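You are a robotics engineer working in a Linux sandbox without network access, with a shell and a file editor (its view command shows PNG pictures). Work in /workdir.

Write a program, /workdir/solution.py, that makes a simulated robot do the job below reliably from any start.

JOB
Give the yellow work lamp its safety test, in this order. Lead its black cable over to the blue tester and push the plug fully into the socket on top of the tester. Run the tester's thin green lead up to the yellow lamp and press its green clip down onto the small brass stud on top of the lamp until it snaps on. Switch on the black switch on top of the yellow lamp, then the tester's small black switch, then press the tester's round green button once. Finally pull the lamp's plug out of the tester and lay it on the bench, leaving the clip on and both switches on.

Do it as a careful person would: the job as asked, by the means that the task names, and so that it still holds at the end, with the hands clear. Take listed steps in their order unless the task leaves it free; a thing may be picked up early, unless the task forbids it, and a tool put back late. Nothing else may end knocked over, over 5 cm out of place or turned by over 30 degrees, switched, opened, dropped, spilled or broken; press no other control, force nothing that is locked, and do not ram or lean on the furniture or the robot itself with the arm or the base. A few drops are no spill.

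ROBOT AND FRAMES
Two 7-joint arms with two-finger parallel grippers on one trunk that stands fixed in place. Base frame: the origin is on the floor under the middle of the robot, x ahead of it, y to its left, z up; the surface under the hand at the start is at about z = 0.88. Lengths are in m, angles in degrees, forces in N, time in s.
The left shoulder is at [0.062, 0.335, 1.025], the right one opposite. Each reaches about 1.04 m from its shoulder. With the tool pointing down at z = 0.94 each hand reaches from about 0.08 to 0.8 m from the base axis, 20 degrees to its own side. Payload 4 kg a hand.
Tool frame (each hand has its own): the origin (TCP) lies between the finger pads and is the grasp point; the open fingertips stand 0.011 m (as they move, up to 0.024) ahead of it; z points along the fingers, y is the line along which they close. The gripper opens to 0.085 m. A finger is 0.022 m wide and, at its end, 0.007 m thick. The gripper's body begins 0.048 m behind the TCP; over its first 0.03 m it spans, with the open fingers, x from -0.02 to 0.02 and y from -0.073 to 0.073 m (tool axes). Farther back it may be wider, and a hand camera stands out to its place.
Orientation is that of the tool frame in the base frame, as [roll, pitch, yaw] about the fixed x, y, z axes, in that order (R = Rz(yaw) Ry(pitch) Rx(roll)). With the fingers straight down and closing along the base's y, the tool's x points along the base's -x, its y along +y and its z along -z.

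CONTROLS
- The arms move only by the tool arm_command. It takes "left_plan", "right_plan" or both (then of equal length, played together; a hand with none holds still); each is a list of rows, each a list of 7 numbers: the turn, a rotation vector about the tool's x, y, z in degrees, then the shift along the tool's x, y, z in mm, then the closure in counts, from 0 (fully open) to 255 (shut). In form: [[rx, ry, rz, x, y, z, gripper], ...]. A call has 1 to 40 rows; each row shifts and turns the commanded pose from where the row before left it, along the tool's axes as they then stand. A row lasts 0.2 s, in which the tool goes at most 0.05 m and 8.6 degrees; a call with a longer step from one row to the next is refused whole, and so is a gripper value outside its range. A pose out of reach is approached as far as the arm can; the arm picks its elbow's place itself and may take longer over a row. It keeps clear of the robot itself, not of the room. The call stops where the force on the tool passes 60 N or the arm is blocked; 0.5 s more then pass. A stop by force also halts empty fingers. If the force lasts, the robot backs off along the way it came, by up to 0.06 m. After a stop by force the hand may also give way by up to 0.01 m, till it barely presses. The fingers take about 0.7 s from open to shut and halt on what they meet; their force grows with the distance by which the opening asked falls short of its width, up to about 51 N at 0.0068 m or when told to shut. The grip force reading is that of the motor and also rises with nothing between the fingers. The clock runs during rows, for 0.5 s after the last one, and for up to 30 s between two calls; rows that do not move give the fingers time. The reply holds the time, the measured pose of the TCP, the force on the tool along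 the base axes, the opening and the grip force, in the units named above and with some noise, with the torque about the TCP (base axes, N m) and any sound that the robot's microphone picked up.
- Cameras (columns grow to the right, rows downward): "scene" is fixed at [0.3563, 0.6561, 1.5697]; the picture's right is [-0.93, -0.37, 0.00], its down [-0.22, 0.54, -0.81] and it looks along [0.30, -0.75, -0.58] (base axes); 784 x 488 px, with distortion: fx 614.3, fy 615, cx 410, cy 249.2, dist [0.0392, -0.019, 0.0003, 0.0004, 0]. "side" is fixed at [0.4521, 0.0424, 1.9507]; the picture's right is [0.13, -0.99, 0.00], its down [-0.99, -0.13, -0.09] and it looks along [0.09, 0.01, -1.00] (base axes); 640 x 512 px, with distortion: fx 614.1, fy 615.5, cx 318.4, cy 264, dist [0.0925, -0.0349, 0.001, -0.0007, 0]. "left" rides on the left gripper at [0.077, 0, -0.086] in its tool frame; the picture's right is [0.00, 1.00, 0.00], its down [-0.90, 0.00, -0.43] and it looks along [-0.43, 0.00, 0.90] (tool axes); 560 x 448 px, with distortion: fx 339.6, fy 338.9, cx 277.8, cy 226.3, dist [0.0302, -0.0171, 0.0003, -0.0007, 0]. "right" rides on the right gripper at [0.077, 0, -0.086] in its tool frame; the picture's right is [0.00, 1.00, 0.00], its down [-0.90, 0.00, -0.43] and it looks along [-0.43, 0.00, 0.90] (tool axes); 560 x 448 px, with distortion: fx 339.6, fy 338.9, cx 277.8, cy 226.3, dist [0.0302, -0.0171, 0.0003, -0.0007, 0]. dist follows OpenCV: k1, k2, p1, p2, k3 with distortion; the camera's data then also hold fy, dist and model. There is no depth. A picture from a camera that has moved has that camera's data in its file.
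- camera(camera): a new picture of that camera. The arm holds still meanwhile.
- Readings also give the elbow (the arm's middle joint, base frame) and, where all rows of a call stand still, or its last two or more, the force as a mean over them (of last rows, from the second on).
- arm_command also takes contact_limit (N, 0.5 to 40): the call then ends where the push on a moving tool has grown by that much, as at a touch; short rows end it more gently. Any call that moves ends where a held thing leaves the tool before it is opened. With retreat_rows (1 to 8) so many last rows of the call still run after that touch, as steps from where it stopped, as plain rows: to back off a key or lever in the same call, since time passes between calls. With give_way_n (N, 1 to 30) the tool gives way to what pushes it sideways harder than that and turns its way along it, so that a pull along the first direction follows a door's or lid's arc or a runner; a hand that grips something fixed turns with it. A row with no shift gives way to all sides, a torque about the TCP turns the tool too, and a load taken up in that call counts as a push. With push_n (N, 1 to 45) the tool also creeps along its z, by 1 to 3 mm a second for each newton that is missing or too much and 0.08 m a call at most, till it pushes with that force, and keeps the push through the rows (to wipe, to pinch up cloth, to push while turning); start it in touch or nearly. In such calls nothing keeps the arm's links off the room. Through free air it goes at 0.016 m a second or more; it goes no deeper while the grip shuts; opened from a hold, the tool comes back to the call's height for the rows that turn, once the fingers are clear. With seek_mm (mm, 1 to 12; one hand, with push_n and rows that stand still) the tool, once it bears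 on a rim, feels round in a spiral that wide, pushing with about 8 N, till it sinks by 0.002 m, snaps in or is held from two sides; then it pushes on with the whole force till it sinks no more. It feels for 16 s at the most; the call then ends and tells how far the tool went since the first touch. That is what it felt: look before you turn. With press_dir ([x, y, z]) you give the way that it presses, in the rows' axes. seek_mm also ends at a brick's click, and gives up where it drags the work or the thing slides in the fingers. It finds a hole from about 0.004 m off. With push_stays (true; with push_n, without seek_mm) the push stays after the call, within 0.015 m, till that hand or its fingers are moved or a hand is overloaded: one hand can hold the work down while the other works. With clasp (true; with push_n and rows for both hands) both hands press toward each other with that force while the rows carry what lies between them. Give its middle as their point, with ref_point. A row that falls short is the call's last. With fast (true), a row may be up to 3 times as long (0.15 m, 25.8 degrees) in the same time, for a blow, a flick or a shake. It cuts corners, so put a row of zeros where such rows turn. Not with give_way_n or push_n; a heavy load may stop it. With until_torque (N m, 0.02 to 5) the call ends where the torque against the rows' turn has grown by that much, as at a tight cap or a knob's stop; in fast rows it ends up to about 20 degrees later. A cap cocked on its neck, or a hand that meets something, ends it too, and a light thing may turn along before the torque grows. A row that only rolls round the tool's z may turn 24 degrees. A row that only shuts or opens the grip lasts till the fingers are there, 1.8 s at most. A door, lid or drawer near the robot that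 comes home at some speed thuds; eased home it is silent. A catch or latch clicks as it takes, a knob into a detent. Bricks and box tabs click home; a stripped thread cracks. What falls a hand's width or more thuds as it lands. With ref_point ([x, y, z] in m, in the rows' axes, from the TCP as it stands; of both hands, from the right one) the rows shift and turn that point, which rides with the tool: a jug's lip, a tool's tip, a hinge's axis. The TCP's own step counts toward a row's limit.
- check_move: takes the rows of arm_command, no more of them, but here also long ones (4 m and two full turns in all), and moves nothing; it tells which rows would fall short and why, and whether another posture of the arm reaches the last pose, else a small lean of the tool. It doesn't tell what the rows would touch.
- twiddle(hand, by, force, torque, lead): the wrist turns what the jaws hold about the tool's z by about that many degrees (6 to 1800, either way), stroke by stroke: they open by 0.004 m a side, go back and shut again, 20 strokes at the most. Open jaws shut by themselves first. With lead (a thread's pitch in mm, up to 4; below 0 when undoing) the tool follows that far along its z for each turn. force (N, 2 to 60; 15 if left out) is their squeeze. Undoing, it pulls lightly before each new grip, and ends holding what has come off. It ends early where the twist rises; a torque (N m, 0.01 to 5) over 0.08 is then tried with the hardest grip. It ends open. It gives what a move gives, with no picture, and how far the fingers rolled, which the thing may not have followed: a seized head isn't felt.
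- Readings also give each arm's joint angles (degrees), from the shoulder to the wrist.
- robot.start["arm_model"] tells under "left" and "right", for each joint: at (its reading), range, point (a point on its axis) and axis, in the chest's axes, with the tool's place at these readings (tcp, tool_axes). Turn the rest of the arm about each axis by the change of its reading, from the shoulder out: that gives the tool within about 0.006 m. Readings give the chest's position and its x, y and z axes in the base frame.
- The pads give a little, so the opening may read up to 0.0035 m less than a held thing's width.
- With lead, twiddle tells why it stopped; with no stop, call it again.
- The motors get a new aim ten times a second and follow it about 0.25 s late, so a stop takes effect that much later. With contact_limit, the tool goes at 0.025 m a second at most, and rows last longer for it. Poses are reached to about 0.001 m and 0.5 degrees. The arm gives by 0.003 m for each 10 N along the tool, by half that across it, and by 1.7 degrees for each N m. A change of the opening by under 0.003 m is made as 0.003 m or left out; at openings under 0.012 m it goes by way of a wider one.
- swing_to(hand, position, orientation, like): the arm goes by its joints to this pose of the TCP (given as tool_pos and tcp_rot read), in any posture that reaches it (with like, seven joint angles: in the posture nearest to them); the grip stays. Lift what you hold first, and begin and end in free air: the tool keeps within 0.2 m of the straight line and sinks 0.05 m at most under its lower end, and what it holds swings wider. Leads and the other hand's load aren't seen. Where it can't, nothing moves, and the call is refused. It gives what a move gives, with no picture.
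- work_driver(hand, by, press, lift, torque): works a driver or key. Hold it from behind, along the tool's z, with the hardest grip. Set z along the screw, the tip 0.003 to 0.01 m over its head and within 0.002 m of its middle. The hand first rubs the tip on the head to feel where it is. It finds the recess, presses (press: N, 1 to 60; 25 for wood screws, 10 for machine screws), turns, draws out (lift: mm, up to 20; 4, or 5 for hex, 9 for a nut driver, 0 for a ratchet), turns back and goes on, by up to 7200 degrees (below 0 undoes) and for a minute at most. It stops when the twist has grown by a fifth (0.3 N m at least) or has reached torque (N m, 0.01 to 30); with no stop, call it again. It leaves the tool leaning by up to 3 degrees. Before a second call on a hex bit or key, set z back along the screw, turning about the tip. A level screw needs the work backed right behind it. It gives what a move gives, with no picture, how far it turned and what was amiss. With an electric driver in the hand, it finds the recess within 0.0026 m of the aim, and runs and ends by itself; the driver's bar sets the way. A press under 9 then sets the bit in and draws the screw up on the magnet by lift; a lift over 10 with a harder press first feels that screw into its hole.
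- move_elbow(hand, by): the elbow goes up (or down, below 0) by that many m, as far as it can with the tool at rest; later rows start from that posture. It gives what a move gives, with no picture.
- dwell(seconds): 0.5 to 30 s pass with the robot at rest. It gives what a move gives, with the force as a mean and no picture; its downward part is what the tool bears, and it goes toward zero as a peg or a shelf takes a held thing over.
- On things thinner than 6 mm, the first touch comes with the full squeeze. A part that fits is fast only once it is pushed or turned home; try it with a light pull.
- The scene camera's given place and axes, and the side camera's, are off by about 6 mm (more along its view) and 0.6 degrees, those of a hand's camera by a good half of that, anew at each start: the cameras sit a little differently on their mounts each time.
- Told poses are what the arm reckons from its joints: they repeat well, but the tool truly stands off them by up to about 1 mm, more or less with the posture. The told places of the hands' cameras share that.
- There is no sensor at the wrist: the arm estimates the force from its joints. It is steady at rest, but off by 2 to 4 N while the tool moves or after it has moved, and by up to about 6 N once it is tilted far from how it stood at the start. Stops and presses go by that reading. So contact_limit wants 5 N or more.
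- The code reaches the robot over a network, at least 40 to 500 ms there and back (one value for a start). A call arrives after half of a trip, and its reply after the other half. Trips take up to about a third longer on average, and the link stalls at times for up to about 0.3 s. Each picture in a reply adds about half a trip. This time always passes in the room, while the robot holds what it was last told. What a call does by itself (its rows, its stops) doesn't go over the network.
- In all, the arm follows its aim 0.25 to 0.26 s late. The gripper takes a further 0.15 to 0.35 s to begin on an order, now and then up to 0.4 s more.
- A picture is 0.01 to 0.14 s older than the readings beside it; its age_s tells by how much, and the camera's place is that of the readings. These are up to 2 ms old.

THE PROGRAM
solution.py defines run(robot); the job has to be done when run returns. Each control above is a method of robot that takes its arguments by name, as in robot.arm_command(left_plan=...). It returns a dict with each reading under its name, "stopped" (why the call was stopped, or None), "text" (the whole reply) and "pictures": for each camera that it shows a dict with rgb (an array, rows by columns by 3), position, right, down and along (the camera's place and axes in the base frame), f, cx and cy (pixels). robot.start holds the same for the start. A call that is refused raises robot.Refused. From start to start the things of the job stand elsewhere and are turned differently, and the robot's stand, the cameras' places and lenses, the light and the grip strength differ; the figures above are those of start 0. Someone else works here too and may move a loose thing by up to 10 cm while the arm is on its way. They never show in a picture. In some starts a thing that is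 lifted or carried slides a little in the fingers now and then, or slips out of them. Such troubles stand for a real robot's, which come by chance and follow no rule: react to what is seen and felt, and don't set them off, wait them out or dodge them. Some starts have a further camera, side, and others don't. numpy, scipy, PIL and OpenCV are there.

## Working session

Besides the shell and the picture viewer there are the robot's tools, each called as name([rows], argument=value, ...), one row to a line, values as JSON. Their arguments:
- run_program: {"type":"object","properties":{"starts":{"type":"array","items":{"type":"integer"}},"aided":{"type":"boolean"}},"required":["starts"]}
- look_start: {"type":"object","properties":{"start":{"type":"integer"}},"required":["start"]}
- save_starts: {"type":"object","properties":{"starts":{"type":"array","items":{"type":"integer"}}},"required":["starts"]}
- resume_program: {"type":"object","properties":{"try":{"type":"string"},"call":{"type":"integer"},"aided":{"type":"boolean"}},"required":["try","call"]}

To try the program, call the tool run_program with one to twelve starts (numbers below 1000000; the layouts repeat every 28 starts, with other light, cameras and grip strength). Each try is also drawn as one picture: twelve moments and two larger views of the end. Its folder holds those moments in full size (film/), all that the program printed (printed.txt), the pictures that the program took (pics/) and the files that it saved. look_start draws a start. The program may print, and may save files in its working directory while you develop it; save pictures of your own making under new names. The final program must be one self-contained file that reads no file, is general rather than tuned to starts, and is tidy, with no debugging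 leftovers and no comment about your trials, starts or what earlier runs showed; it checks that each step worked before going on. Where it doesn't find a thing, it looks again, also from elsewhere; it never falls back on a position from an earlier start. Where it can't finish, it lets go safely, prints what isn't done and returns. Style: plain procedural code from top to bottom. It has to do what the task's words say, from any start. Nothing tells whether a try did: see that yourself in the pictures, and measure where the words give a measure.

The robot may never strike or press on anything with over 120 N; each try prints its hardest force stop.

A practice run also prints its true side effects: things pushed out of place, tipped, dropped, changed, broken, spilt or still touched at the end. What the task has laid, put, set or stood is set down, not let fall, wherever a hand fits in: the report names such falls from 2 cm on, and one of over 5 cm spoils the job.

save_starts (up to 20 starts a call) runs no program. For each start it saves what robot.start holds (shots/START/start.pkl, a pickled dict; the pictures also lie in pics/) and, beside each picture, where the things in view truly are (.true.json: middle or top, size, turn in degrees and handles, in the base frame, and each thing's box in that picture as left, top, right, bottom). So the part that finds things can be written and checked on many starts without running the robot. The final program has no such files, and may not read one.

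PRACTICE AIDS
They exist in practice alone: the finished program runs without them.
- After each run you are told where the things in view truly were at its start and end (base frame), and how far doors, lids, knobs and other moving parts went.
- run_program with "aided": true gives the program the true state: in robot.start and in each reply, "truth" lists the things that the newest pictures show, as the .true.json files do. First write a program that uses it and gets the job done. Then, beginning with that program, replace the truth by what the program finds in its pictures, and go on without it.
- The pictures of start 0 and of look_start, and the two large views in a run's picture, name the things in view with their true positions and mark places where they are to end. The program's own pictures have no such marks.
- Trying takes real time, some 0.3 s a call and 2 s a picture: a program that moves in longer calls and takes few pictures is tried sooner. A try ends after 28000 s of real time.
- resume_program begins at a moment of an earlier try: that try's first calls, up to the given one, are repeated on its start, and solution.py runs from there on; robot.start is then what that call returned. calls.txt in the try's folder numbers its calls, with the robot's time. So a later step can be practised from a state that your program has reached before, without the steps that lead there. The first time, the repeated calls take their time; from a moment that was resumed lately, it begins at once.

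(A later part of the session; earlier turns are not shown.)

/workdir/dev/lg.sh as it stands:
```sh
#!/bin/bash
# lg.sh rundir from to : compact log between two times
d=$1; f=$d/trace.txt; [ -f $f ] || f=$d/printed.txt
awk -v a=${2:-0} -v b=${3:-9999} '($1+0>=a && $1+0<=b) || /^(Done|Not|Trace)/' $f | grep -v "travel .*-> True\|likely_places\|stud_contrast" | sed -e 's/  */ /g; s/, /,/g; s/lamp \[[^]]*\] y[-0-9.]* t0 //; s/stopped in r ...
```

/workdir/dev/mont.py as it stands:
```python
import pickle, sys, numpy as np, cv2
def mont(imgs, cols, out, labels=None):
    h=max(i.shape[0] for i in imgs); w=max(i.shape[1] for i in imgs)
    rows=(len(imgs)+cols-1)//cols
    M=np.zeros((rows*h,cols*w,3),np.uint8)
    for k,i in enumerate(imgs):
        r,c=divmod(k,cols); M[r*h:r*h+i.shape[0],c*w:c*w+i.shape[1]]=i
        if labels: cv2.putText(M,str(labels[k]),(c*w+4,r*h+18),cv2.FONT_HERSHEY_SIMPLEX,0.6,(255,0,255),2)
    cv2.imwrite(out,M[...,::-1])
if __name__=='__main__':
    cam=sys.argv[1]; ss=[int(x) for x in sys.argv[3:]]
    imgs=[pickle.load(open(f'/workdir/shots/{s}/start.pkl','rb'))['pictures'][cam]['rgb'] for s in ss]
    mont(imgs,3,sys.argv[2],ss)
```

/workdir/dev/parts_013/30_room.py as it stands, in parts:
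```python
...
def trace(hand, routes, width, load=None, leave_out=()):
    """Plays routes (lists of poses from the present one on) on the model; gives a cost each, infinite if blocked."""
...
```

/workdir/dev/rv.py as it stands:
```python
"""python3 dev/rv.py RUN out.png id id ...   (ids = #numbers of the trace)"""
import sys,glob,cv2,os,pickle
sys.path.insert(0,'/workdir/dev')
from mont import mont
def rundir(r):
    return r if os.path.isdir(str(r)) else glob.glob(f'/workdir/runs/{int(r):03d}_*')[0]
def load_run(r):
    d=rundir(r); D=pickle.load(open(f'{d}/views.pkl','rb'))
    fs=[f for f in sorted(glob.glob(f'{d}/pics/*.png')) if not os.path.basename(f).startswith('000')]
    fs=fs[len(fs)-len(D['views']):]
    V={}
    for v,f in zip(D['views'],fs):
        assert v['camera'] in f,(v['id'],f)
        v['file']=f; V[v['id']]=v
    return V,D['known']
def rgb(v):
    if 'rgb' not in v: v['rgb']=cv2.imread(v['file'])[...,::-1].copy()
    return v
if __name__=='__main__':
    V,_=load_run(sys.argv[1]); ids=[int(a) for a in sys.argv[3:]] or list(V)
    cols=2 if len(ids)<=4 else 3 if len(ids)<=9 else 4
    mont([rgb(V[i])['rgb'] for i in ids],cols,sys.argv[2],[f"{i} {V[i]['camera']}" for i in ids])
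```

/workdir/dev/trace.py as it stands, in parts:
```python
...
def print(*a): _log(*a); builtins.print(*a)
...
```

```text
truly, at the start (base frame, m): yellow task lamp plug middle [0.744, 0.128, 0.902], turned 169.0 degrees; test outlet on top of the appliance tester middle [0.55, -0.195, 0.958], turned 90.0 degrees; yellow task lamp middle [0.548, 0.254, 0.967], turned -26.0 degrees; yellow task lamp switch middle [0.546, 0.25, 1.06], turned to -0.0 degrees (shut 0.0, open 60.0); appliance tester power switch middle [0.515, -0.035, 0.95], turned to -0.0 degrees (shut 0.0, open 60.0); appliance tester test button middle [0.52, -0.09, 0.944], slid to -0.0 (shut 0.0, open 0.004); voltage pen switch middle [0.367, -0.333, 0.908], turned to -0.0 degrees (shut 0.0, open 60.0); voltage pen middle [0.357, -0.385, 0.891], turned 170.0 degrees; heat gun dial middle [0.455, -0.6, 1.095], turned to 0.0 degrees (shut 0.0, open 120.0); electrician bench second drawer middle [0.476, -0.312, 0.762], slid to 0.0 (shut 0.0, open 0.34); earth test lead middle [0.409, -0.034, 0.883]; heat gun lead middle [0.712, -0.528, 1.041]; green earth clip middle [0.47, 0.12, 0.897], turned -90.0 degrees; red task lamp switch middle [0.595, 0.43, 1.06], turned to -0.0 degrees (shut 0.0, open 60.0); ceiling rose middle [0.71, 0.21, 1.467], turned -88.0 degrees; white flex offcut middle [0.332, 0.025, 0.883]
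truly, at the end (base frame, m): yellow task lamp plug middle [0.705, -0.023, 0.902], turned 140.0 degrees; test outlet on top of the appliance tester middle [0.55, -0.195, 0.958], turned 90.0 degrees; yellow task lamp middle [0.548, 0.253, 0.967], turned -26.0 degrees; yellow task lamp switch middle [0.55, 0.258, 1.06], turned to 60.0 degrees (shut 0.0, open 60.0); appliance tester power switch middle [0.525, -0.035, 0.95], turned to 60.0 degrees (shut 0.0, open 60.0); appliance tester test button middle [0.52, -0.09, 0.944], slid to -0.0 (shut 0.0, open 0.004); red task lamp switch middle [0.595, 0.43, 1.06], turned to -0.0 degrees (shut 0.0, open 60.0); green earth clip middle [0.584, 0.236, 1.071], turned -49.0 degrees; heat gun dial middle [0.455, -0.6, 1.095], turned to 0.0 degrees (shut 0.0, open 120.0); ceiling rose middle [0.71, 0.31, 1.467], turned -89.0 degrees; ceiling rose middle [0.71, 0.41, 1.467], turned -89.0 degrees; red task lamp middle [0.6, 0.43, 0.967], turned -90.0 degrees; voltage pen switch middle [0.367, -0.333, 0.908], turned to -0.0 degrees (shut 0.0, open 60.0); ceiling rose middle [0.71, 0.21, 1.467], turned -88.0 degrees; voltage pen middle [0.357, -0.385, 0.891], turned 170.0 degrees; heat gun lead middle [0.712, -0.528, 1.041]
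truly, parts that move: yellow task lamp switch turns from 0 (shut) to 60 (open) degrees: -0 at the start, -0 to 60 on the way, 60 at the end; appliance tester power switch turns from 0 (shut) to 60 (open) degrees: -0 at the start, -0 to 60 on the way, 60 at the end; appliance tester test button slides from 0 (shut) to 4 (open) mm: -0 at the start, -0 to 2.7 on the way, -0 at the end; voltage pen switch turns from 0 (shut) to 60 (open) degrees: -0 at the start, -0 to -0 on the way, -0 at the end; heat gun dial turns from 0 (shut) to 120 (open) degrees: 0 at the start, 0 to 0 on the way, 0 at the end; electrician bench second drawer slides from 0 (shut) to 340 (open) mm: 0 at the start, 0 to 0 on the way, 0 at the end; red task lamp switch turns from 0 (shut) to 60 (open) degrees: -0 at the start, -0 to -0 on the way, -0 at the end; electrician bench first drawer slides from 0 (shut) to 340 (open) mm: 0 at the start, 0 to 0 on the way, 0 at the end
Done: find the tester and the lamp
Done: plug the lamp into the tester
Done: snap the clip onto the stud
Done: switch the lamp on
Done: switch the tester on
Done: press the test button
Done: unplug the lamp and lay the plug on the bench
Done: see that the clip and both switches are still on

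start 4: the program ran to its end; ended at 518 s after 243 calls; force stops 0; side effects: none; picture: runs/016_start4/film.png
truly, at the start (base frame, m): yellow task lamp plug middle [0.752, 0.047, 0.902], turned 173.0 degrees; test outlet on top of the appliance tester middle [0.55, -0.145, 0.958], turned 90.0 degrees; yellow task lamp middle [0.614, 0.165, 0.967], turned -173.0 degrees; yellow task lamp switch middle [0.613, 0.17, 1.06], turned to -0.0 degrees (shut 0.0, open 60.0); appliance tester power switch middle [0.515, 0.015, 0.95], turned to -0.0 degrees (shut 0.0, open 60.0); appliance tester test button middle [0.52, -0.04, 0.944], slid to -0.0 (shut 0.0, open 0.004); voltage pen switch middle [0.367, -0.283, 0.908], turned to -0.0 degrees (shut 0.0, open 60.0); voltage pen middle [0.357, -0.335, 0.891], turned 170.0 degrees; heat gun lead middle [0.712, -0.478, 1.041]; electrician bench second drawer middle [0.476, -0.262, 0.762], slid to 0.0 (shut 0.0, open 0.34); green earth clip middle [0.47, 0.17, 0.897], turned -90.0 degrees; white flex offcut middle [0.332, 0.075, 0.883]; earth test lead middle [0.409, 0.016, 0.883]; hank of earth sleeving middle [0.717, 0.125, 1.461], turned -90.0 degrees
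truly, at the end (base frame, m): yellow task lamp plug middle [0.76, 0.077, 0.9], turned 178.0 degrees; test outlet on top of the appliance tester middle [0.55, -0.145, 0.958], turned 90.0 degrees; yellow task lamp middle [0.614, 0.165, 0.967], turned -173.0 degrees; yellow task lamp switch middle [0.613, 0.17, 1.06], turned to -0.0 degrees (shut 0.0, open 60.0); appliance tester power switch middle [0.515, 0.015, 0.95], turned to -0.0 degrees (shut 0.0, open 60.0); appliance tester test button middle [0.52, -0.04, 0.944], slid to -0.0 (shut 0.0, open 0.004); heat gun dial middle [0.455, -0.55, 1.095], turned to 0.0 degrees (shut 0.0, open 120.0); red task lamp switch middle [0.595, 0.48, 1.06], turned to -0.0 degrees (shut 0.0, open 60.0); box of cable clips middle [0.697, -0.392, 1.472], turned -92.0 degrees; box of cable clips middle [0.697, -0.485, 1.472], turned -89.0 degrees; red task lamp middle [0.6, 0.48, 0.967], turned -90.0 degrees; voltage pen switch middle [0.367, -0.283, 0.908], turned to -0.0 degrees (shut 0.0, open 60.0); cross screwdriver middle [0.703, -0.2, 1.465], turned -92.0 degrees; voltage pen middle [0.357, -0.335, 0.891], turned 170.0 degrees; heat gun lead middle [0.712, -0.478, 1.041]; green earth clip middle [0.47, 0.17, 0.897], turned -90.0 degrees
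truly, parts that move: yellow task lamp switch turns from 0 (shut) to 60 (open) degrees: -0 at the start, -0 to -0 on the way, -0 at the end; appliance tester power switch turns from 0 (shut) to 60 (open) degrees: -0 at the start, -0 to -0 on the way, -0 at the end; appliance tester test button slides from 0 (shut) to 4 (open) mm: -0 at the start, -0 to -0 on the way, -0 at the end; voltage pen switch turns from 0 (shut) to 60 (open) degrees: -0 at the start, -0 to -0 on the way, -0 at the end; electrician bench second drawer slides from 0 (shut) to 340 (open) mm: 0 at the start, 0 to 0 on the way, 0 at the end; red task lamp switch turns from 0 (shut) to 60 (open) degrees: -0 at the start, -0 to -0 on the way, -0 at the end; electrician bench first drawer slides from 0 (shut) to 340 (open) mm: 0 at the start, 0 to 0 on the way, 0 at the end; heat gun dial turns from 0 (shut) to 120 (open) degrees: 0 at the start, 0 to 0 on the way, 0 at the end
Done: find the tester and the lamp
Not done: plug the lamp into the tester
Not done: snap the clip onto the stud
Not done: switch the lamp on
Not done: switch the tester on
Not done: press the test button
Not done: unplug the lamp and lay the plug on the bench
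Not done: see that the clip and both switches are still on

start 5: the program ran to its end; ended at 209 s after 123 calls; force stops 0; side effects: none; picture: runs/016_start5/film.png
truly, at the start (base frame, m): yellow task lamp plug middle [0.786, -0.051, 0.902], turned -103.0 degrees; test outlet on top of the appliance tester middle [0.55, -0.245, 0.958], turned 90.0 degrees; yellow task lamp middle [0.434, 0.33, 0.967], turned -139.0 degrees; yellow task lamp switch middle [0.431, 0.334, 1.06], turned to -0.0 degrees (shut 0.0, open 60.0); appliance tester power switch middle [0.515, -0.085, 0.95], turned to -0.0 degrees (shut 0.0, open 60.0); appliance tester test button middle [0.52, -0.14, 0.944], slid to -0.0 (shut 0.0, open 0.004); voltage pen switch middle [0.367, -0.383, 0.908], turned to -0.0 degrees (shut 0.0, open 60.0); voltage pen middle [0.357, -0.435, 0.891], turned 170.0 degrees; earth test lead middle [0.409, -0.084, 0.883]; electrician bench second drawer middle [0.476, -0.362, 0.762], slid to 0.0 (shut 0.0, open 0.34); red task lamp switch middle [0.595, 0.38, 1.06], turned to -0.0 degrees (shut 0.0, open 60.0); white flex offcut middle [0.332, -0.025, 0.883]; ceiling rose middle [0.71, 0.16, 1.467], turned -88.0 degrees; green earth clip middle [0.47, 0.07, 0.897], turned -90.0 degrees; heat gun lead middle [0.712, -0.578, 1.041]; ceiling rose middle [0.71, 0.26, 1.467], turned -89.0 degrees
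truly, at the end (base frame, m): yellow task lamp plug middle [0.706, -0.137, 0.9], turned -105.0 degrees; test outlet on top of the appliance tester middle [0.55, -0.245, 0.958], turned 90.0 degrees; yellow task lamp middle [0.433, 0.331, 0.967], turned -139.0 degrees; yellow task lamp switch middle [0.436, 0.327, 1.06], turned to 60.0 degrees (shut 0.0, open 60.0); appliance tester power switch middle [0.525, -0.085, 0.95], turned to 60.0 degrees (shut 0.0, open 60.0); appliance tester test button middle [0.52, -0.14, 0.944], slid to -0.0 (shut 0.0, open 0.004); green earth clip middle [0.403, 0.305, 1.071], turned -30.0 degrees; red task lamp switch middle [0.595, 0.38, 1.06], turned to -0.0 degrees (shut 0.0, open 60.0); heat gun dial middle [0.455, -0.65, 1.095], turned to 0.0 degrees (shut 0.0, open 120.0); ceiling rose middle [0.71, 0.36, 1.467], turned -89.0 degrees; cross screwdriver middle [0.703, -0.3, 1.465], turned -92.0 degrees; red task lamp middle [0.6, 0.38, 0.967], turned -90.0 degrees; ceiling rose middle [0.71, 0.26, 1.467], turned -89.0 degrees; voltage pen switch middle [0.367, -0.383, 0.908], turned to -0.0 degrees (shut 0.0, open 60.0); voltage pen middle [0.357, -0.435, 0.891], turned 170.0 degrees; ceiling rose middle [0.71, 0.16, 1.467], turned -88.0 degrees
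truly, parts that move: yellow task lamp switch turns from 0 (shut) to 60 (open) degrees: -0 at the start, -0 to 60 on the way, 60 at the end; appliance tester power switch turns from 0 (shut) to 60 (open) degrees: -0 at the start, -0 to 60 on the way, 60 at the end; appliance tester test button slides from 0 (shut) to 4 (open) mm: -0 at the start, -0 to 3.7 on the way, -0 at the end; voltage pen switch turns from 0 (shut) to 60 (open) degrees: -0 at the start, -0 to -0 on the way, -0 at the end; electrician bench second drawer slides from 0 (shut) to 340 (open) mm: 0 at the start, 0 to 0 on the way, 0 at the end; red task lamp switch turns from 0 (shut) to 60 (open) degrees: -0 at the start, -0 to -0 on the way, -0 at the end; heat gun dial turns from 0 (shut) to 120 (open) degrees: 0 at the start, 0 to 0 on the way, 0 at the end; electrician bench first drawer slides from 0 (shut) to 340 (open) mm: 0 at the start, 0 to 0 on the way, 0 at the end
Done: find the tester and the lamp
Done: plug the lamp into the tester
Done: snap the clip onto the stud
Done: switch the lamp on
Done: switch the tester on
Done: press the test button
Done: unplug the lamp and lay the plug on the bench
Done: see that the clip and both switches are still on

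start 6: the program ran to its end; ended at 254 s after 124 calls; force stops 0; side effects: none; picture: runs/016_start6/film.png
truly, at the start (base frame, m): yellow task lamp plug middle [0.901, 0.158, 0.901], turned -162.0 degrees; test outlet on top of the appliance tester middle [0.65, -0.195, 0.958], turned 90.0 degrees; yellow task lamp middle [0.494, 0.356, 0.967], turned -163.0 degrees; yellow task lamp switch middle [0.493, 0.361, 1.06], turned to -0.0 degrees (shut 0.0, open 60.0); appliance tester power switch middle [0.615, -0.035, 0.95], turned to -0.0 degrees (shut 0.0, open 60.0); appliance tester test button middle [0.62, -0.09, 0.944], slid to -0.0 (shut 0.0, open 0.004); voltage pen switch middle [0.467, -0.333, 0.908], turned to -0.0 degrees (shut 0.0, open 60.0); voltage pen middle [0.457, -0.385, 0.891], turned 170.0 degrees; earth test lead middle [0.509, -0.034, 0.883]; electrician bench second drawer middle [0.576, -0.312, 0.762], slid to 0.0 (shut 0.0, open 0.34); white flex offcut middle [0.432, 0.025, 0.883]
truly, at the end (base frame, m): yellow task lamp plug middle [0.844, -0.084, 0.901], turned 149.0 degrees; test outlet on top of the appliance tester middle [0.65, -0.195, 0.958], turned 90.0 degrees; yellow task lamp middle [0.494, 0.356, 0.967], turned -162.0 degrees; yellow task lamp switch middle [0.496, 0.352, 1.06], turned to 60.0 degrees (shut 0.0, open 60.0); appliance tester power switch middle [0.625, -0.035, 0.95], turned to 60.0 degrees (shut 0.0, open 60.0); appliance tester test button middle [0.62, -0.09, 0.944], slid to -0.0 (shut 0.0, open 0.004); green earth clip middle [0.456, 0.344, 1.071], turned -33.0 degrees; heat gun dial middle [0.555, -0.6, 1.095], turned to 0.0 degrees (shut 0.0, open 120.0); red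 task lamp switch middle [0.695, 0.43, 1.06], turned to -0.0 degrees (shut 0.0, open 60.0); voltage pen switch middle [0.467, -0.333, 0.908], turned to -0.0 degrees (shut 0.0, open 60.0); voltage pen middle [0.457, -0.385, 0.891], turned 170.0 degrees; red task lamp middle [0.7, 0.43, 0.967], turned -90.0 degrees; earth test lead middle [0.426, 0.154, 0.895]; ceiling rose middle [0.81, 0.41, 1.467], turned -89.0 degrees; ceiling rose middle [0.81, 0.31, 1.467], turned -89.0 degrees
truly, parts that move: yellow task lamp switch turns from 0 (shut) to 60 (open) degrees: -0 at the start, -0 to 60 on the way, 60 at the end; appliance tester power switch turns from 0 (shut) to 60 (open) degrees: -0 at the start, -0 to 60 on the way, 60 at the end; appliance tester test button slides from 0 (shut) to 4 (open) mm: -0 at the start, -0 to 2.5 on the way, -0 at the end; voltage pen switch turns from 0 (shut) to 60 (open) degrees: -0 at the start, -0 to -0 on the way, -0 at the end; electrician bench second drawer slides from 0 (shut) to 340 (open) mm: 0 at the start, 0 to 0 on the way, 0 at the end; red task lamp switch turns from 0 (shut) to 60 (open) degrees: -0 at the start, -0 to -0 on the way, -0 at the end; heat gun dial turns from 0 (shut) to 120 (open) degrees: 0 at the start, 0 to 0 on the way, 0 at the end; electrician bench first drawer slides from 0 (shut) to 340 (open) mm: 0 at the start, 0 to 0 on the way, 0 at the end
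Done: find the tester and the lamp
Done: plug the lamp into the tester
Done: snap the clip onto the stud
Done: switch the lamp on
Done: switch the tester on
Done: press the test button
Done: unplug the lamp and lay the plug on the bench
Not done: see that the clip and both switches are still on

start 7: the program ran to its end; ended at 478 s after 219 calls; force stops 0; side effects: none; picture: runs/016_start7/film.png
truly, at the start (base frame, m): yellow task lamp plug middle [0.822, 0.161, 0.902], turned -116.0 degrees; test outlet on top of the appliance tester middle [0.55, -0.195, 0.958], turned 90.0 degrees; yellow task lamp middle [0.55, 0.272, 0.967], turned 169.0 degrees; yellow task lamp switch middle [0.551, 0.277, 1.06], turned to -0.0 degrees (shut 0.0, open 60.0); appliance tester power switch middle [0.515, -0.035, 0.95], turned to -0.0 degrees (shut 0.0, open 60.0); appliance tester test button middle [0.52, -0.09, 0.944], slid to -0.0 (shut 0.0, open 0.004); voltage pen switch middle [0.367, -0.333, 0.908], turned to -0.0 degrees (shut 0.0, open 60.0); voltage pen middle [0.357, -0.385, 0.891], turned 170.0 degrees; heat gun dial middle [0.455, -0.6, 1.095], turned to 0.0 degrees (shut 0.0, open 120.0); electrician bench second drawer middle [0.476, -0.312, 0.762], slid to 0.0 (shut 0.0, open 0.34); earth test lead middle [0.409, -0.034, 0.883]; heat gun lead middle [0.712, -0.528, 1.041]; red task lamp switch middle [0.595, 0.43, 1.06], turned to -0.0 degrees (shut 0.0, open 60.0); green earth clip middle [0.47, 0.12, 0.897], turned -90.0 degrees; white flex offcut middle [0.332, 0.025, 0.883]; ceiling rose middle [0.71, 0.21, 1.467], turned -88.0 degrees
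truly, at the end (base frame, m): yellow task lamp plug middle [0.522, -0.131, 0.967], turned 2.0 degrees; test outlet on top of the appliance tester middle [0.55, -0.195, 0.958], turned 90.0 degrees; yellow task lamp middle [0.55, 0.272, 0.967], turned 169.0 degrees; yellow task lamp switch middle [0.551, 0.277, 1.06], turned to -0.0 degrees (shut 0.0, open 60.0); appliance tester power switch middle [0.515, -0.035, 0.95], turned to -0.0 degrees (shut 0.0, open 60.0); appliance tester test button middle [0.52, -0.09, 0.944], slid to -0.0 (shut 0.0, open 0.004); red task lamp switch middle [0.595, 0.43, 1.06], turned to -0.0 degrees (shut 0.0, open 60.0); heat gun dial middle [0.455, -0.6, 1.095], turned to 0.0 degrees (shut 0.0, open 120.0); ceiling rose middle [0.71, 0.31, 1.467], turned -89.0 degrees; ceiling rose middle [0.71, 0.41, 1.467], turned -89.0 degrees; red task lamp middle [0.6, 0.43, 0.967], turned -90.0 degrees; voltage pen switch middle [0.367, -0.333, 0.908], turned to -0.0 degrees (shut 0.0, open 60.0); ceiling rose middle [0.71, 0.21, 1.467], turned -88.0 degrees; voltage pen middle [0.357, -0.385, 0.891], turned 170.0 degrees; heat gun lead middle [0.712, -0.528, 1.041]; ceiling rose middle [0.808, 0.31, 1.467], turned -86.0 degrees
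truly, parts that move: yellow task lamp switch turns from 0 (shut) to 60 (open) degrees: -0 at the start, -0 to -0 on the way, -0 at the end; appliance tester power switch turns from 0 (shut) to 60 (open) degrees: -0 at the start, -0 to -0 on the way, -0 at the end; appliance tester test button slides from 0 (shut) to 4 (open) mm: -0 at the start, -0 to -0 on the way, -0 at the end; voltage pen switch turns from 0 (shut) to 60 (open) degrees: -0 at the start, -0 to -0 on the way, -0 at the end; heat gun dial turns from 0 (shut) to 120 (open) degrees: 0 at the start, 0 to 0 on the way, 0 at the end; electrician bench second drawer slides from 0 (shut) to 340 (open) mm: 0 at the start, 0 to 0 on the way, 0 at the end; red task lamp switch turns from 0 (shut) to 60 (open) degrees: -0 at the start, -0 to -0 on the way, -0 at the end; electrician bench first drawer slides from 0 (shut) to 340 (open) mm: 0 at the start, 0 to 0 on the way, 0 at the end
Done: find the tester and the lamp
Not done: plug the lamp into the tester
Not done: snap the clip onto the stud
Not done: switch the lamp on
Not done: switch the tester on
Not done: press the test button
Not done: unplug the lamp and lay the plug on the bench
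Not done: see that the clip and both switches are still on

start 9: the program ran to its end; ended at 261 s after 122 calls; force stops 0; side effects: none; picture: runs/016_start9/film.png
truly, at the start (base frame, m): yellow task lamp plug middle [0.708, 0.065, 0.9], turned 81.0 degrees; test outlet on top of the appliance tester middle [0.65, -0.195, 0.958], turned 90.0 degrees; yellow task lamp middle [0.503, 0.35, 0.967], turned 1.0 degrees; yellow task lamp switch middle [0.503, 0.345, 1.06], turned to -0.0 degrees (shut 0.0, open 60.0); appliance tester power switch middle [0.615, -0.035, 0.95], turned to -0.0 degrees (shut 0.0, open 60.0); appliance tester test button middle [0.62, -0.09, 0.944], slid to -0.0 (shut 0.0, open 0.004); voltage pen switch middle [0.467, -0.333, 0.908], turned to -0.0 degrees (shut 0.0, open 60.0); voltage pen middle [0.457, -0.385, 0.891], turned 170.0 degrees; heat gun dial middle [0.555, -0.6, 1.095], turned to 0.0 degrees (shut 0.0, open 120.0); earth test lead middle [0.509, -0.034, 0.883]; electrician bench second drawer middle [0.576, -0.312, 0.762], slid to 0.0 (shut 0.0, open 0.34); white flex offcut middle [0.432, 0.025, 0.883]
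truly, at the end (base frame, m): yellow task lamp plug middle [0.856, -0.08, 0.9], turned 119.0 degrees; test outlet on top of the appliance tester middle [0.65, -0.195, 0.958], turned 90.0 degrees; yellow task lamp middle [0.512, 0.313, 0.967], turned -27.0 degrees; yellow task lamp switch middle [0.514, 0.317, 1.06], turned to 60.0 degrees (shut 0.0, open 60.0); appliance tester power switch middle [0.625, -0.035, 0.95], turned to 60.0 degrees (shut 0.0, open 60.0); appliance tester test button middle [0.62, -0.09, 0.944], slid to -0.0 (shut 0.0, open 0.004); green earth clip middle [0.548, 0.295, 1.071], turned -51.0 degrees; heat gun dial middle [0.555, -0.6, 1.095], turned to 0.0 degrees (shut 0.0, open 120.0); red task lamp switch middle [0.695, 0.43, 1.06], turned to -0.0 degrees (shut 0.0, open 60.0); voltage pen switch middle [0.467, -0.333, 0.908], turned to -0.0 degrees (shut 0.0, open 60.0); voltage pen middle [0.457, -0.385, 0.891], turned 170.0 degrees; red task lamp middle [0.7, 0.43, 0.967], turned -90.0 degrees; earth test lead middle [0.443, 0.144, 0.903]
truly, parts that move: yellow task lamp switch turns from 0 (shut) to 60 (open) degrees: -0 at the start, -0 to 60 on the way, 60 at the end; appliance tester power switch turns from 0 (shut) to 60 (open) degrees: -0 at the start, -0 to 60 on the way, 60 at the end; appliance tester test button slides from 0 (shut) to 4 (open) mm: -0 at the start, -0 to 3.2 on the way, -0 at the end; voltage pen switch turns from 0 (shut) to 60 (open) degrees: -0 at the start, -0 to -0 on the way, -0 at the end; heat gun dial turns from 0 (shut) to 120 (open) degrees: 0 at the start, 0 to 0 on the way, 0 at the end; electrician bench second drawer slides from 0 (shut) to 340 (open) mm: 0 at the start, 0 to 0 on the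 way, 0 at the end; red task lamp switch turns from 0 (shut) to 60 (open) degrees: -0 at the start, -0 to -0 on the way, -0 at the end; electrician bench first drawer slides from 0 (shut) to 340 (open) mm: 0 at the start, 0 to 0 on the way, 0 at the end
Done: find the tester and the lamp
Done: plug the lamp into the tester
Done: snap the clip onto the stud
Done: switch the lamp on
Done: switch the tester on
Done: press the test button
Done: unplug the lamp and lay the plug on the bench
Done: see that the clip and both switches are still on
```

```bash
cd /workdir; W=200 dev/lg.sh runs/016_start4 30 150 | grep -v "^ *[0-9.]* *fit (v[0-9,v]*) \[" | head -90
```

```text
 30.9 #18 arm_c LR 4 [420.6,359.6,1270.8] [-179.8,-35,-0.3] q [-54,-18,-24,88,-24,77,27] F [-1.9,2.4,0.5] w 0.0853 
 30.9 find_lamp (v4,v5,v7..10)
 30.9 fit (v7,v8,v10..8) [[615,165,880] [0,0,10]] (25,16,12..7) -> ([[615.1,165.9,879.9] [0,-0,6.4]],0.812)
 30.9 stud_evidence (v7,v8,v10..8) [[615.1,165.9,879.9] [-0,0,-173.6]] -> 0.6
 30.9 stud_evidence (v7,v8,v10..8) [[615.1,165.9,879.9] [0,-0,6.4]] -> -0.16
 30.9 find_lamp -> True
 30.9 survey -> None cpu 1.5
 30.9 find_tester
 30.9 fit (v7,v8,v10..8) [[550,-143.5,880] [0,0,0]] -> ([[547.6,-151.2,880] [-0,0,0.1]],0.478)
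 30.9 find_tester -> True
Done: find the tester and the lamp
 30.9 find_loose plug
 37.3 #19 arm_c L 16 [711.6,50.2,1003.6] [180,-20.1,0] q [13,51,-42,48,45,75,-44] F [-0.9,1.2,1.1] w 0.0853 
 39.0 #20 move_ L 0 [711.5,50,1003.8] [-180,-20.1,0] q [21,46,-16,49,23,69,-36] F [-2.2,1.5,0.4] w 0.0853 
 39.0 #21 pic left plug [0.752,0.047,0.902] y173.0 t1 clip [0.47,0.17,0.897] y-90.0 t0
 41.3 #22 arm_c L 7 [682.8,8.2,970.2] [179.9,-50.1,30.1] q [52,50,12,65,46,60,-97] F [-2.5,0.4,-0.2] w 0.0853 
 41.3 #23 pic left plug [0.752,0.047,0.902] y173.0 t1 clip [0.47,0.17,0.897] y-90.0 t0
 41.3 pose_in (v21,v23) plug [0.755,0.055,0.911] -> ([[753.6,47.6,911.2] [-1,0,172.7]],0.766)
 41.3 map_cable left plug (v21,v23)
 41.3 cable_near (v21,v23) [0.754,0.048,0.911] -> arr(1069,3)
 41.3 map_cable -> None
 41.3 find_loose -> True cpu 1.6
 41.3 take_hold plug G
 41.3 plan_carry plug G -> ((right,[[0,10.8,12.9] [-180,-40,-90]],[[0,10.8,12.9] [-180,-40,-90]]),(right,[[0,10.8,12.9] [180,40,90]],[[0,10.8,12.9] [180,40,90]]),(right,[[4.3,4,13] [168.7,-21.8,-109.1
 46.5 #24 arm_c L 17 [419.9,359.8,1270.2] [180,-35.1,0.1] q [20,-18,17,89,7,73,-2] F [-1.2,0.7,0.1] w 0.0853 
 48.5 #25 swing L 0 [419.9,359.9,1270.4] [-179.9,-35,0.1] q [-7,-16,1,88,-5,73,9] F [-1.7,3.3,0.3] w 0.0853 
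 54.3 #26 arm_c R 20 [747.3,0.6,965.6] [-179.9,-41.1,82.7] q [5,61,-20,37,-22,69,75] F [-2.2,2.2,1.9] w 0.0623 
 54.3 close_on right plug [[0,10.8,12.9] [-180,-40,-90]] [[0,10.8,12.9] [-180,-40,-90]]
 54.3 #27 pic right plug [0.752,0.047,0.902] y173.0 t1 clip [0.47,0.17,0.897] y-90.0 t0
 57.7 #28 arm_c R 13 {'contact_limit': 12} [748.8,36.7,923.9] [-179.8,-41.1,82.6] q [8,64,-20,37,-22,65,75] F [0.2,1.7,4.4] w 0.0623 
 63.3 #29 arm_c R 1 [748.1,36.6,923.8] [-179.7,-41.4,82.2] q [8,64,-20,38,-22,64,75] F [-1.1,4.2,4.3] w 0.04 
 65.2 #30 arm_c R 1 [748.6,37.2,923.2] [-179.8,-41.4,82.3] q [8,64,-20,38,-22,64,75] F [0.2,2.5,3.1] w 0.0619 
 67.0 #31 arm_c R 6 [744.6,8,971.2] [-179.8,-41.4,82.3] q [6,60,-20,38,-22,69,74] F [-0.6,4.8,2.6] w 0.0619 
 67.0 close_on -> False
 67.0 take_hold -> None cpu 1.1
 67.0 find_loose plug
 72.4 #32 arm_c R 21 [420.3,-360.3,1270.2] [-179.9,-35.1,-0.1] q [-5,-16,3,89,-4,73,8] F [-0.7,4,0.5] w 0.0619 
 76.7 #33 arm_c L 16 [710.2,47.6,1003.8] [-179.9,-20,-0.1] q [22,46,-15,49,22,69,-35] F [-2.3,3.5,0.5] w 0.0853 
 76.7 #34 pic left plug [0.764,0.054,0.902] y177.0 t0 clip [0.47,0.17,0.897] y-90.0 t0
 79.1 #35 arm_c L 7 [681.2,5.1,970.7] [179.8,-50.2,30.2] q [53,50,12,65,46,60,-97] F [-2.3,1.9,1.6] w 0.0853 
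 79.1 #36 pic left plug [0.764,0.054,0.902] y177.0 t0 clip [0.47,0.17,0.897] y-90.0 t0
 79.1 pose_in (v34,v36) plug [0.77,0.06,0.911] -> ([[766.1,55.2,911.1] [-0.9,0.7,177.6]],0.849)
 79.1 map_cable left plug (v34,v36)
 79.1 cable_near (v34,v36) [0.766,0.055,0.911] -> arr(874,3)
 79.1 map_cable -> None
 79.1 find_loose -> True cpu 1.8
 79.1 take_hold plug G
 79.1 plan_carry plug G -> ((right,[[4.3,4,13] [168.7,-21.8,-109.1]],[[0,4.9,13.4] [180,-20,-90]]),(right,[[3.9,1.5,12.1] [165.4,-12.3,-108.1]],[[0,2.2,12.6] [180,-10,-90]]),(left,[[3.9,1.5,12.1] [165
 84.5 #37 arm_c L 16 [419.8,360.1,1270.2] [179.7,-35,0.2] q [33,-19,23,89,12,74,-8] F [-2.8,1.1,2.1] w 0.0853 
 85.7 #38 move_ L 0 [420.1,359.7,1270] [179.7,-34.9,0.2] q [26,-18,20,89,9,73,-5] F [-2.1,0.9,-0.6] w 0.0853 
 87.9 #39 swing L 0 [420,360.3,1270] [-179.6,-35,-0.1] q [-7,-16,1,88,-4,73,9] F [-2.2,1.2,1.4] w 0.0853 
 92.3 #40 arm_c R 16 [742.9,35.6,972.7] [168.2,-22.7,68.7] q [20,53,-17,43,10,60,36] F [-2.4,3.3,2.7] w 0.0619 
 92.3 close_on right plug [[4.3,4,13] [168.7,-21.8,-109.1]] [[0,4.9,13.4] [180,-20,-90]]
 92.3 #41 pic right plug [0.764,0.054,0.902] y177.0 t0 clip [0.47,0.17,0.897] y-90.0 t0
 95.7 #42 arm_c R 13 {'contact_limit': 12} [757.9,50.4,922.6] [168.1,-22.2,69.1] q [21,59,-16,40,10,58,36] F [0.1,3.8,3.4] w 0.0619 
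 97.6 #43 arm_c R 1 [758.4,51.1,926.2] [168.3,-22.5,69.2] q [21,59,-17,40,10,58,36] F [-0.9,2.2,5.5] w 0.0382 
 99.2 #44 arm_c R 1 [758.6,51,926.3] [168.3,-22.5,69.3] q [21,59,-17,40,10,58,37] F [-0.5,3.7,0.7] w 0.0619 
 100.4 #45 arm_c R 3 [758.6,51,926.3] [168.3,-22.5,69.3] q [21,59,-17,40,10,58,37] F [-0.5,3.8,0.8] w 0.0619 
 102.2 #46 arm_c R 6 [743.2,38.3,978.4] [168,-22.1,68.9] q [21,54,-17,41,10,62,36] F [-0.7,3.1,2.8] w 0.0619 
 102.2 close_on -> False
 102.2 take_hold -> None cpu 1.5
 102.2 find_loose plug
 103.4 #47 arm_c R 3 [743.3,38.4,978.4] [168,-22.2,68.9] q [21,54,-17,41,10,62,36] F [-0.7,3.2,2.9] w 0.0619 
 108.3 #48 arm_c R 19 [421.4,-361.6,1269.8] [-179.6,-35,-0.1] q [1,-16,7,89,-2,72,6] F [-0.6,1,0.3] w 0.0619 
 112.3 #49 arm_c L 15 [724.4,66,1003.4] [-179.9,-20.1,-15.2] q [18,46,-13,50,14,65,-14] F [-2,-0.1,2.5] w 0.0853 
 112.3 #50 pic left plug [0.746,0.07,0.899] y172.0 t65 clip [0.47,0.17,0.897] y-90.0 t0
 115.3 #51 arm_c L 10 [693.4,13.4,969.6] [179.8,-50,29.9] q [57,51,25,65,35,55,-90] F [-4,1.1,0.8] w 0.0853 
 116.4 #52 move_ L 0 [693.6,13.5,969.6] [-180,-50,29.8] q [54,50,18,64,41,58,-94] F [-2.5,1.2,0.9] w 0.0853 
 116.4 #53 pic left plug [0.746,0.07,0.899] y172.0 t65 clip [0.47,0.17,0.897] y-90.0 t0
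 116.4 pose_in (v50,v53) plug [0.745,0.075,0.898] -> ([[738.1,72.5,906] [103.9,-0.4,72.2]],0.428)
 116.4 pose_in (v50,v53) plug [0.68,0.11,0.96] -> ([[668.3,119.8,940.4] [7.9,13.5,-82.1]],0.281)
 116.4 socket_is_filled (v50,v53) -> False
 120.5 #54 arm_c L 7 [712.4,50.3,1003.7] [179.9,-20.1,0] q [23,46,-11,49,18,68,-33] F [-3.8,1,-0.2] w 0.0853 
 120.5 #55 pic left plug [0.746,0.07,0.899] y172.0 t65 clip [0.47,0.17,0.897] y-90.0 t0
 123.0 #56 arm_c L 7 [682.5,8.2,969.4] [-180,-49.8,30.1] q [55,50,19,65,40,58,-94] F [-2.7,1.4,0.8] w 0.0853 
 123.0 #57 pic left plug [0.746,0.07,0.899] y172.0 t65 clip [0.47,0.17,0.897] y-90.0 t0
 123.0 pose_in (v55,v57) plug [0.745,0.075,0.898] -> ([[739.6,73.9,903.2] [13.6,67.7,174.5]],0.655)
 123.0 map_cable left plug (v55,v57)
 123.0 cable_near (v55,v57) [0.74,0.074,0.903] -> arr(1057,3)
 123.0 map_cable -> None
 123.0 find_loose -> True cpu 3.9
 123.0 take_hold plug G
 123.0 plan_carry plug G -> ((right,[[-17.9,9,21.3] [-162,40,-180]],[[-18.8,0,22.4] [180,40,180]]),(right,[[-17.9,9,21.3] [162,-40,0]],[[-18.8,0,22.4] [180,-40,0]]),(left,[[-17.9,9,21.3] [-162,40,-180
 128.1 #58 arm_c L 16 [419.8,360.5,1270.1] [-179.9,-35.1,0] q [46,-22,29,89,20,76,-15] F [-1.9,0.7,0.7] w 0.0853 
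 129.6 #59 move_ L 0 [420.2,360,1270] [-179.9,-35.1,-0.1] q [28,-19,21,89,11,73,-6] F [-3.8,2.4,1.2] w 0.0853 
 132.0 #60 swing L 0 [420.4,360,1269.8] [-179.9,-35.1,-0.1] q [-7,-16,2,89,-4,73,9] F [-2.2,1.7,0.3] w 0.0853 
 136.8 #61 arm_c R 18 [696.8,67.3,974.8] [-167.7,-28,-15.2] q [37,46,-1,58,19,50,-58] F [-1.4,2.9,1.4] w 0.0619 
 136.8 close_on right plug [[-17.9,9,21.3] [-162,40,-180]] [[-18.8,0,22.4] [180,40,180]]
 136.8 #62 pic right plug [0.746,0.07,0.899] y172.0 t65 clip [0.47,0.17,0.897] y-90.0 t0
 140.2 #63 arm_c R 13 {'contact_limit': 12} [720.8,72,926.3] [-167.7,-27.9,-15.2] q [36,52,-1,55,19,47,-58] F [-0.3,1.9,1] w 0.0619 
```

View /workdir/runs/016_start4/film.png

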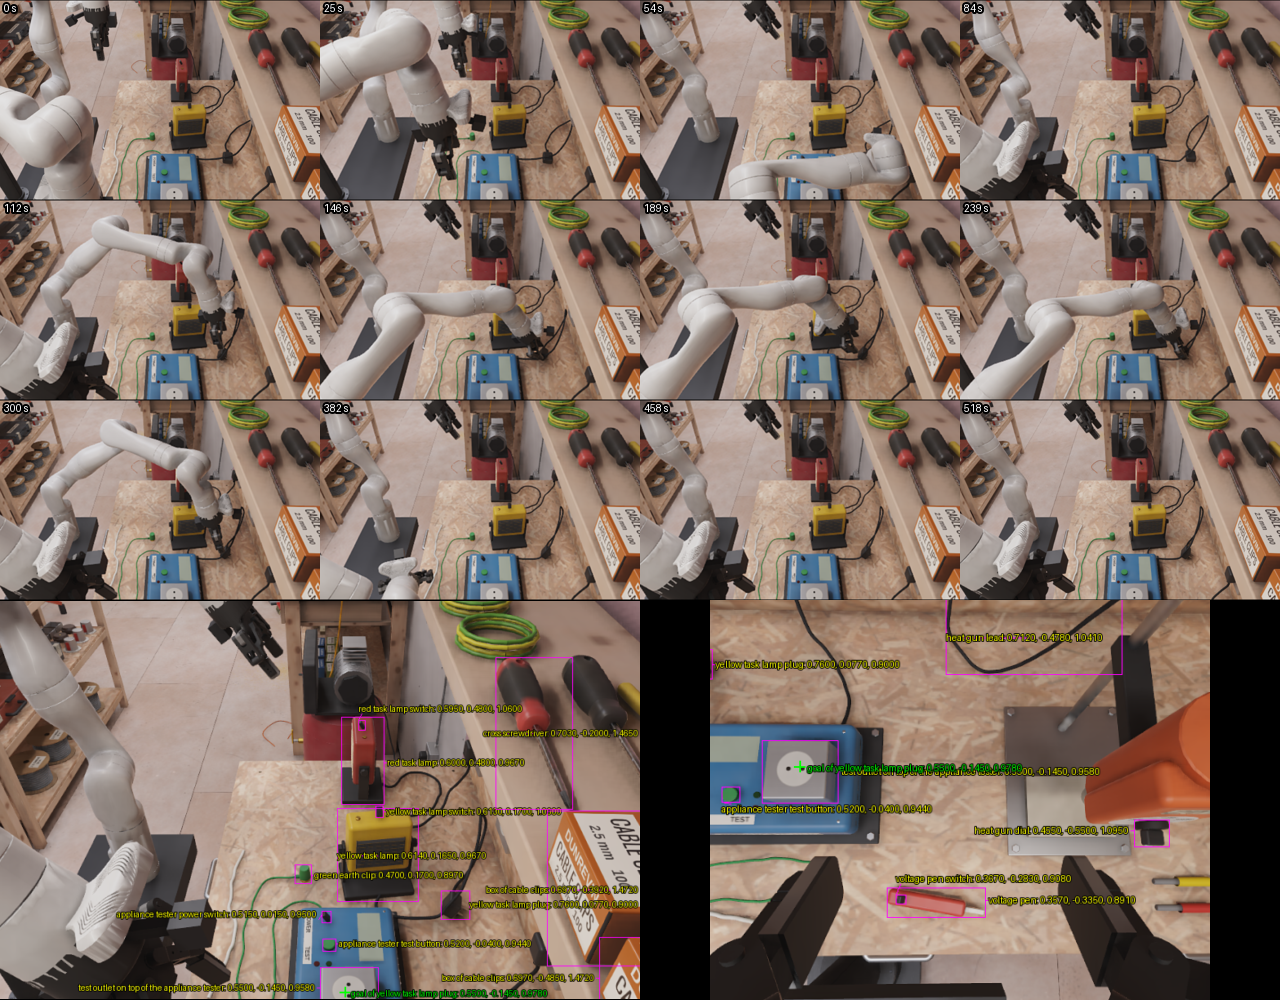

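```bash
cd /workdir; python3 dev/rv.py runs/016_start4 /tmp/a.png 21 23 27 41 50 62; cat > dev/grips.py <<'E'
import sys,re,glob
for f in sorted(sum((glob.glob(f'/workdir/runs/{a}*/trace.txt') for a in sys.argv[1:]),[])):
    L=open(f).read().split('\n'); print(f.split('/')[-2])
    for i,l in enumerate(L):
        m=re.search(r'close_on (left|right) (\w+) \[\[.*?\] (\[.*?\])\] \[\[.*?\] (\[.*?\])\]',l)
        if m:
            j=next(k for k in range(i+1,len(L)) if 'close_on ->' in L[k])
            ws=[re.search(r' w ([\d.]+)',x).group(1) for x in L[i:j] if ' w 0' in x]
            sh=[x.split(',')[-1] for x in L[i:j] if ' fit ' in x]
            print('  ',l.split()[0],m.group(1),m.group(2),m.group(4),'skew' if m.group(3)!=m.group(4) else '',sh,ws[1:2],'STOP' if any('stopped' in x for x in L[i:j]) else '',L[j].split('->')[1])
E
python3 dev/grips.py 016
```

```text
016_start1
   44.9 left plug [180.0, -50.0, 180.0] skew ['0.891)'] ['0.0468']   False
   72.9 right plug [180.0, -40.0, 180.0] skew ['0.853)'] ['0.046']   False
   108.4 right plug [180.0, -40.0, 180.0] skew ['0.836)'] ['0.0428']   False
   140.6 left plug [180.0, 50.0, 0.0]  ['0.885)'] ['0.04']   True
   223.1 left clip [-180.0, -10.0, 160.0]  ['0.774)'] ['0.0223']   True
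   327.1 right plug [-180.0, -30.0, -90.0]  [] ['0.036']   True
016_start15
   48.4 left plug [180.0, -10.0, 90.0] skew ['0.836)'] ['0.0395']   False
   71.4 left plug [180.0, 10.0, -90.0] skew ['0.897)'] ['0.0416']   False
   90.2 left plug [180.0, -40.0, 0.0] skew ['0.790)'] ['0.0441']   False
   107.3 left plug [180.0, -40.0, 0.0] skew ['0.809)'] ['0.0441']   False
   125.2 left plug [180.0, -40.0, 0.0] skew ['0.810)'] ['0.0'] STOP  False
   142.1 left plug [180.0, -40.0, 0.0]  ['0.908)'] ['0.0399']   True
   210.3 left clip [180.0, -20.0, 40.0]  ['0.713)'] ['0.0224']   True
   278.0 left clip [180.0, -30.0, 40.0]  ['0.794)'] ['0.022']   True
   362.9 right plug [180.0, -20.0, 90.0]  [] ['0.0357']   True
016_start19
   54.6 left plug [-180.0, -30.0, -90.0]  ['0.595)'] ['0.0365']   True
   102.9 left clip [-180.0, -30.0, 120.0]  ['0.824)'] ['0.0223']   True
016_start2
   55.6 right plug [-180.0, -40.0, -90.0]  ['0.619)'] ['0.0359']   True
   116.1 left clip [180.0, -10.0, 20.0]  ['0.798)'] ['0.0225']   True
   192.8 right plug [180.0, -10.0, -90.0]  [] ['0.0359']   True
016_start20
   58.8 right plug [180.0, 40.0, 180.0] skew ['0.716)'] ['0.0']   False
   90.8 left plug [180.0, -60.0, 0.0] skew ['0.110)'] []   False
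   103.9 left plug [180.0, 40.0, 180.0] skew ['0.565)'] ['0.0564']   False
   124.6 left plug [180.0, -40.0, 0.0] skew ['0.353)'] ['0.0568']   False
   145.0 left plug [180.0, -60.0, 0.0] skew ['0.787)'] ['0.0428']   False
   166.9 left plug [180.0, 50.0, 180.0] skew ['0.727)'] ['0.0568']   False
   185.8 left plug [180.0, -50.0, 0.0] skew ['0.648)'] ['0.0']   False
   212.5 right plug [180.0, 40.0, 180.0] skew ['0.826)'] ['0.0424']   False
   238.7 left plug [180.0, -50.0, 0.0] skew ['0.575)'] ['0.0568']   False
016_start3
   58.3 right plug [180.0, -20.0, 90.0]  ['0.903)'] ['0.036']   True
   107.7 left clip [180.0, -10.0, 100.0]  ['0.520)'] ['0.0224']   True
   192.8 right plug [180.0, -10.0, 90.0]  [] ['0.036']   True
016_start4
   54.3 right plug [-180.0, -40.0, -90.0]  ['0.651)'] ['0.04']   False
   92.3 right plug [180.0, -20.0, -90.0] skew ['0.841)'] ['0.0382']   False
   136.8 right plug [180.0, 40.0, 180.0] skew ['0.680)'] ['0.0461']   False
   188.8 right plug [180.0, -40.0, 0.0] skew ['0.583)'] ['0.0461']   False
   235.2 right plug [180.0, 40.0, 180.0] skew ['0.671)'] ['0.0446']   False
   275.7 right plug [180.0, 40.0, 180.0] skew ['0.710)'] ['0.0436'] STOP  False
   320.6 right plug [180.0, -40.0, 0.0] skew ['0.649)'] ['0.0446']   False
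016_start5
   42.9 right plug [180.0, -30.0, 90.0]  ['0.901)'] ['0.036']   True
   92.5 left clip [180.0, -10.0, 80.0]  ['0.671)'] ['0.0224']   True
   169.0 right plug [180.0, -10.0, 90.0]  [] ['0.036']   True
016_start6
   51.8 left plug [180.0, -40.0, 180.0]  ['0.856)'] ['0.0405']   True
   115.2 left clip [180.0, -10.0, 40.0]  ['0.790)'] ['0.0225']   True
   210.1 right plug [-180.0, -30.0, -90.0]  [] ['0.036']   True
016_start7
   47.3 left plug [-180.0, 30.0, -90.0]  ['0.838)'] ['0.036']   True
   182.2 left plug [-180.0, -70.0, 90.0] skew ['0.000)'] []   False
   234.8 right plug [180.0, 40.0, 0.0] skew ['0.231)'] []   False
   273.2 left plug [180.0, -50.0, 90.0] skew ['0.083)'] []   False
   355.4 right plug [180.0, 50.0, 90.0]  ['0.212)'] []   False
   397.5 left plug [-180.0, -70.0, -90.0] skew ['0.246)'] []   False
   434.1 left plug [-180.0, -70.0, 90.0]  ['0.139)'] []   False
   460.8 left plug [180.0, 50.0, 90.0] skew ['0.319)'] ['0.0']   False
016_start8
   52.5 left plug [180.0, -40.0, 180.0] skew ['0.886)'] ['0.0451']   False
   73.4 left plug [180.0, -40.0, 180.0]  ['0.750)'] ['0.0405']   True
   130.2 left clip [180.0, -10.0, 140.0]  ['0.596)'] ['0.0219']   True
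   220.5 right plug [-180.0, -30.0, -90.0]  [] ['0.0365']   True
016_start9
   55.4 left plug [-180.0, -40.0, -90.0]  ['0.788)'] ['0.036']   True
   110.4 left clip [180.0, -10.0, 40.0]  ['0.794)'] ['0.022']   True
   212.7 right plug [-180.0, -30.0, -90.0]  [] ['0.036']   True
```

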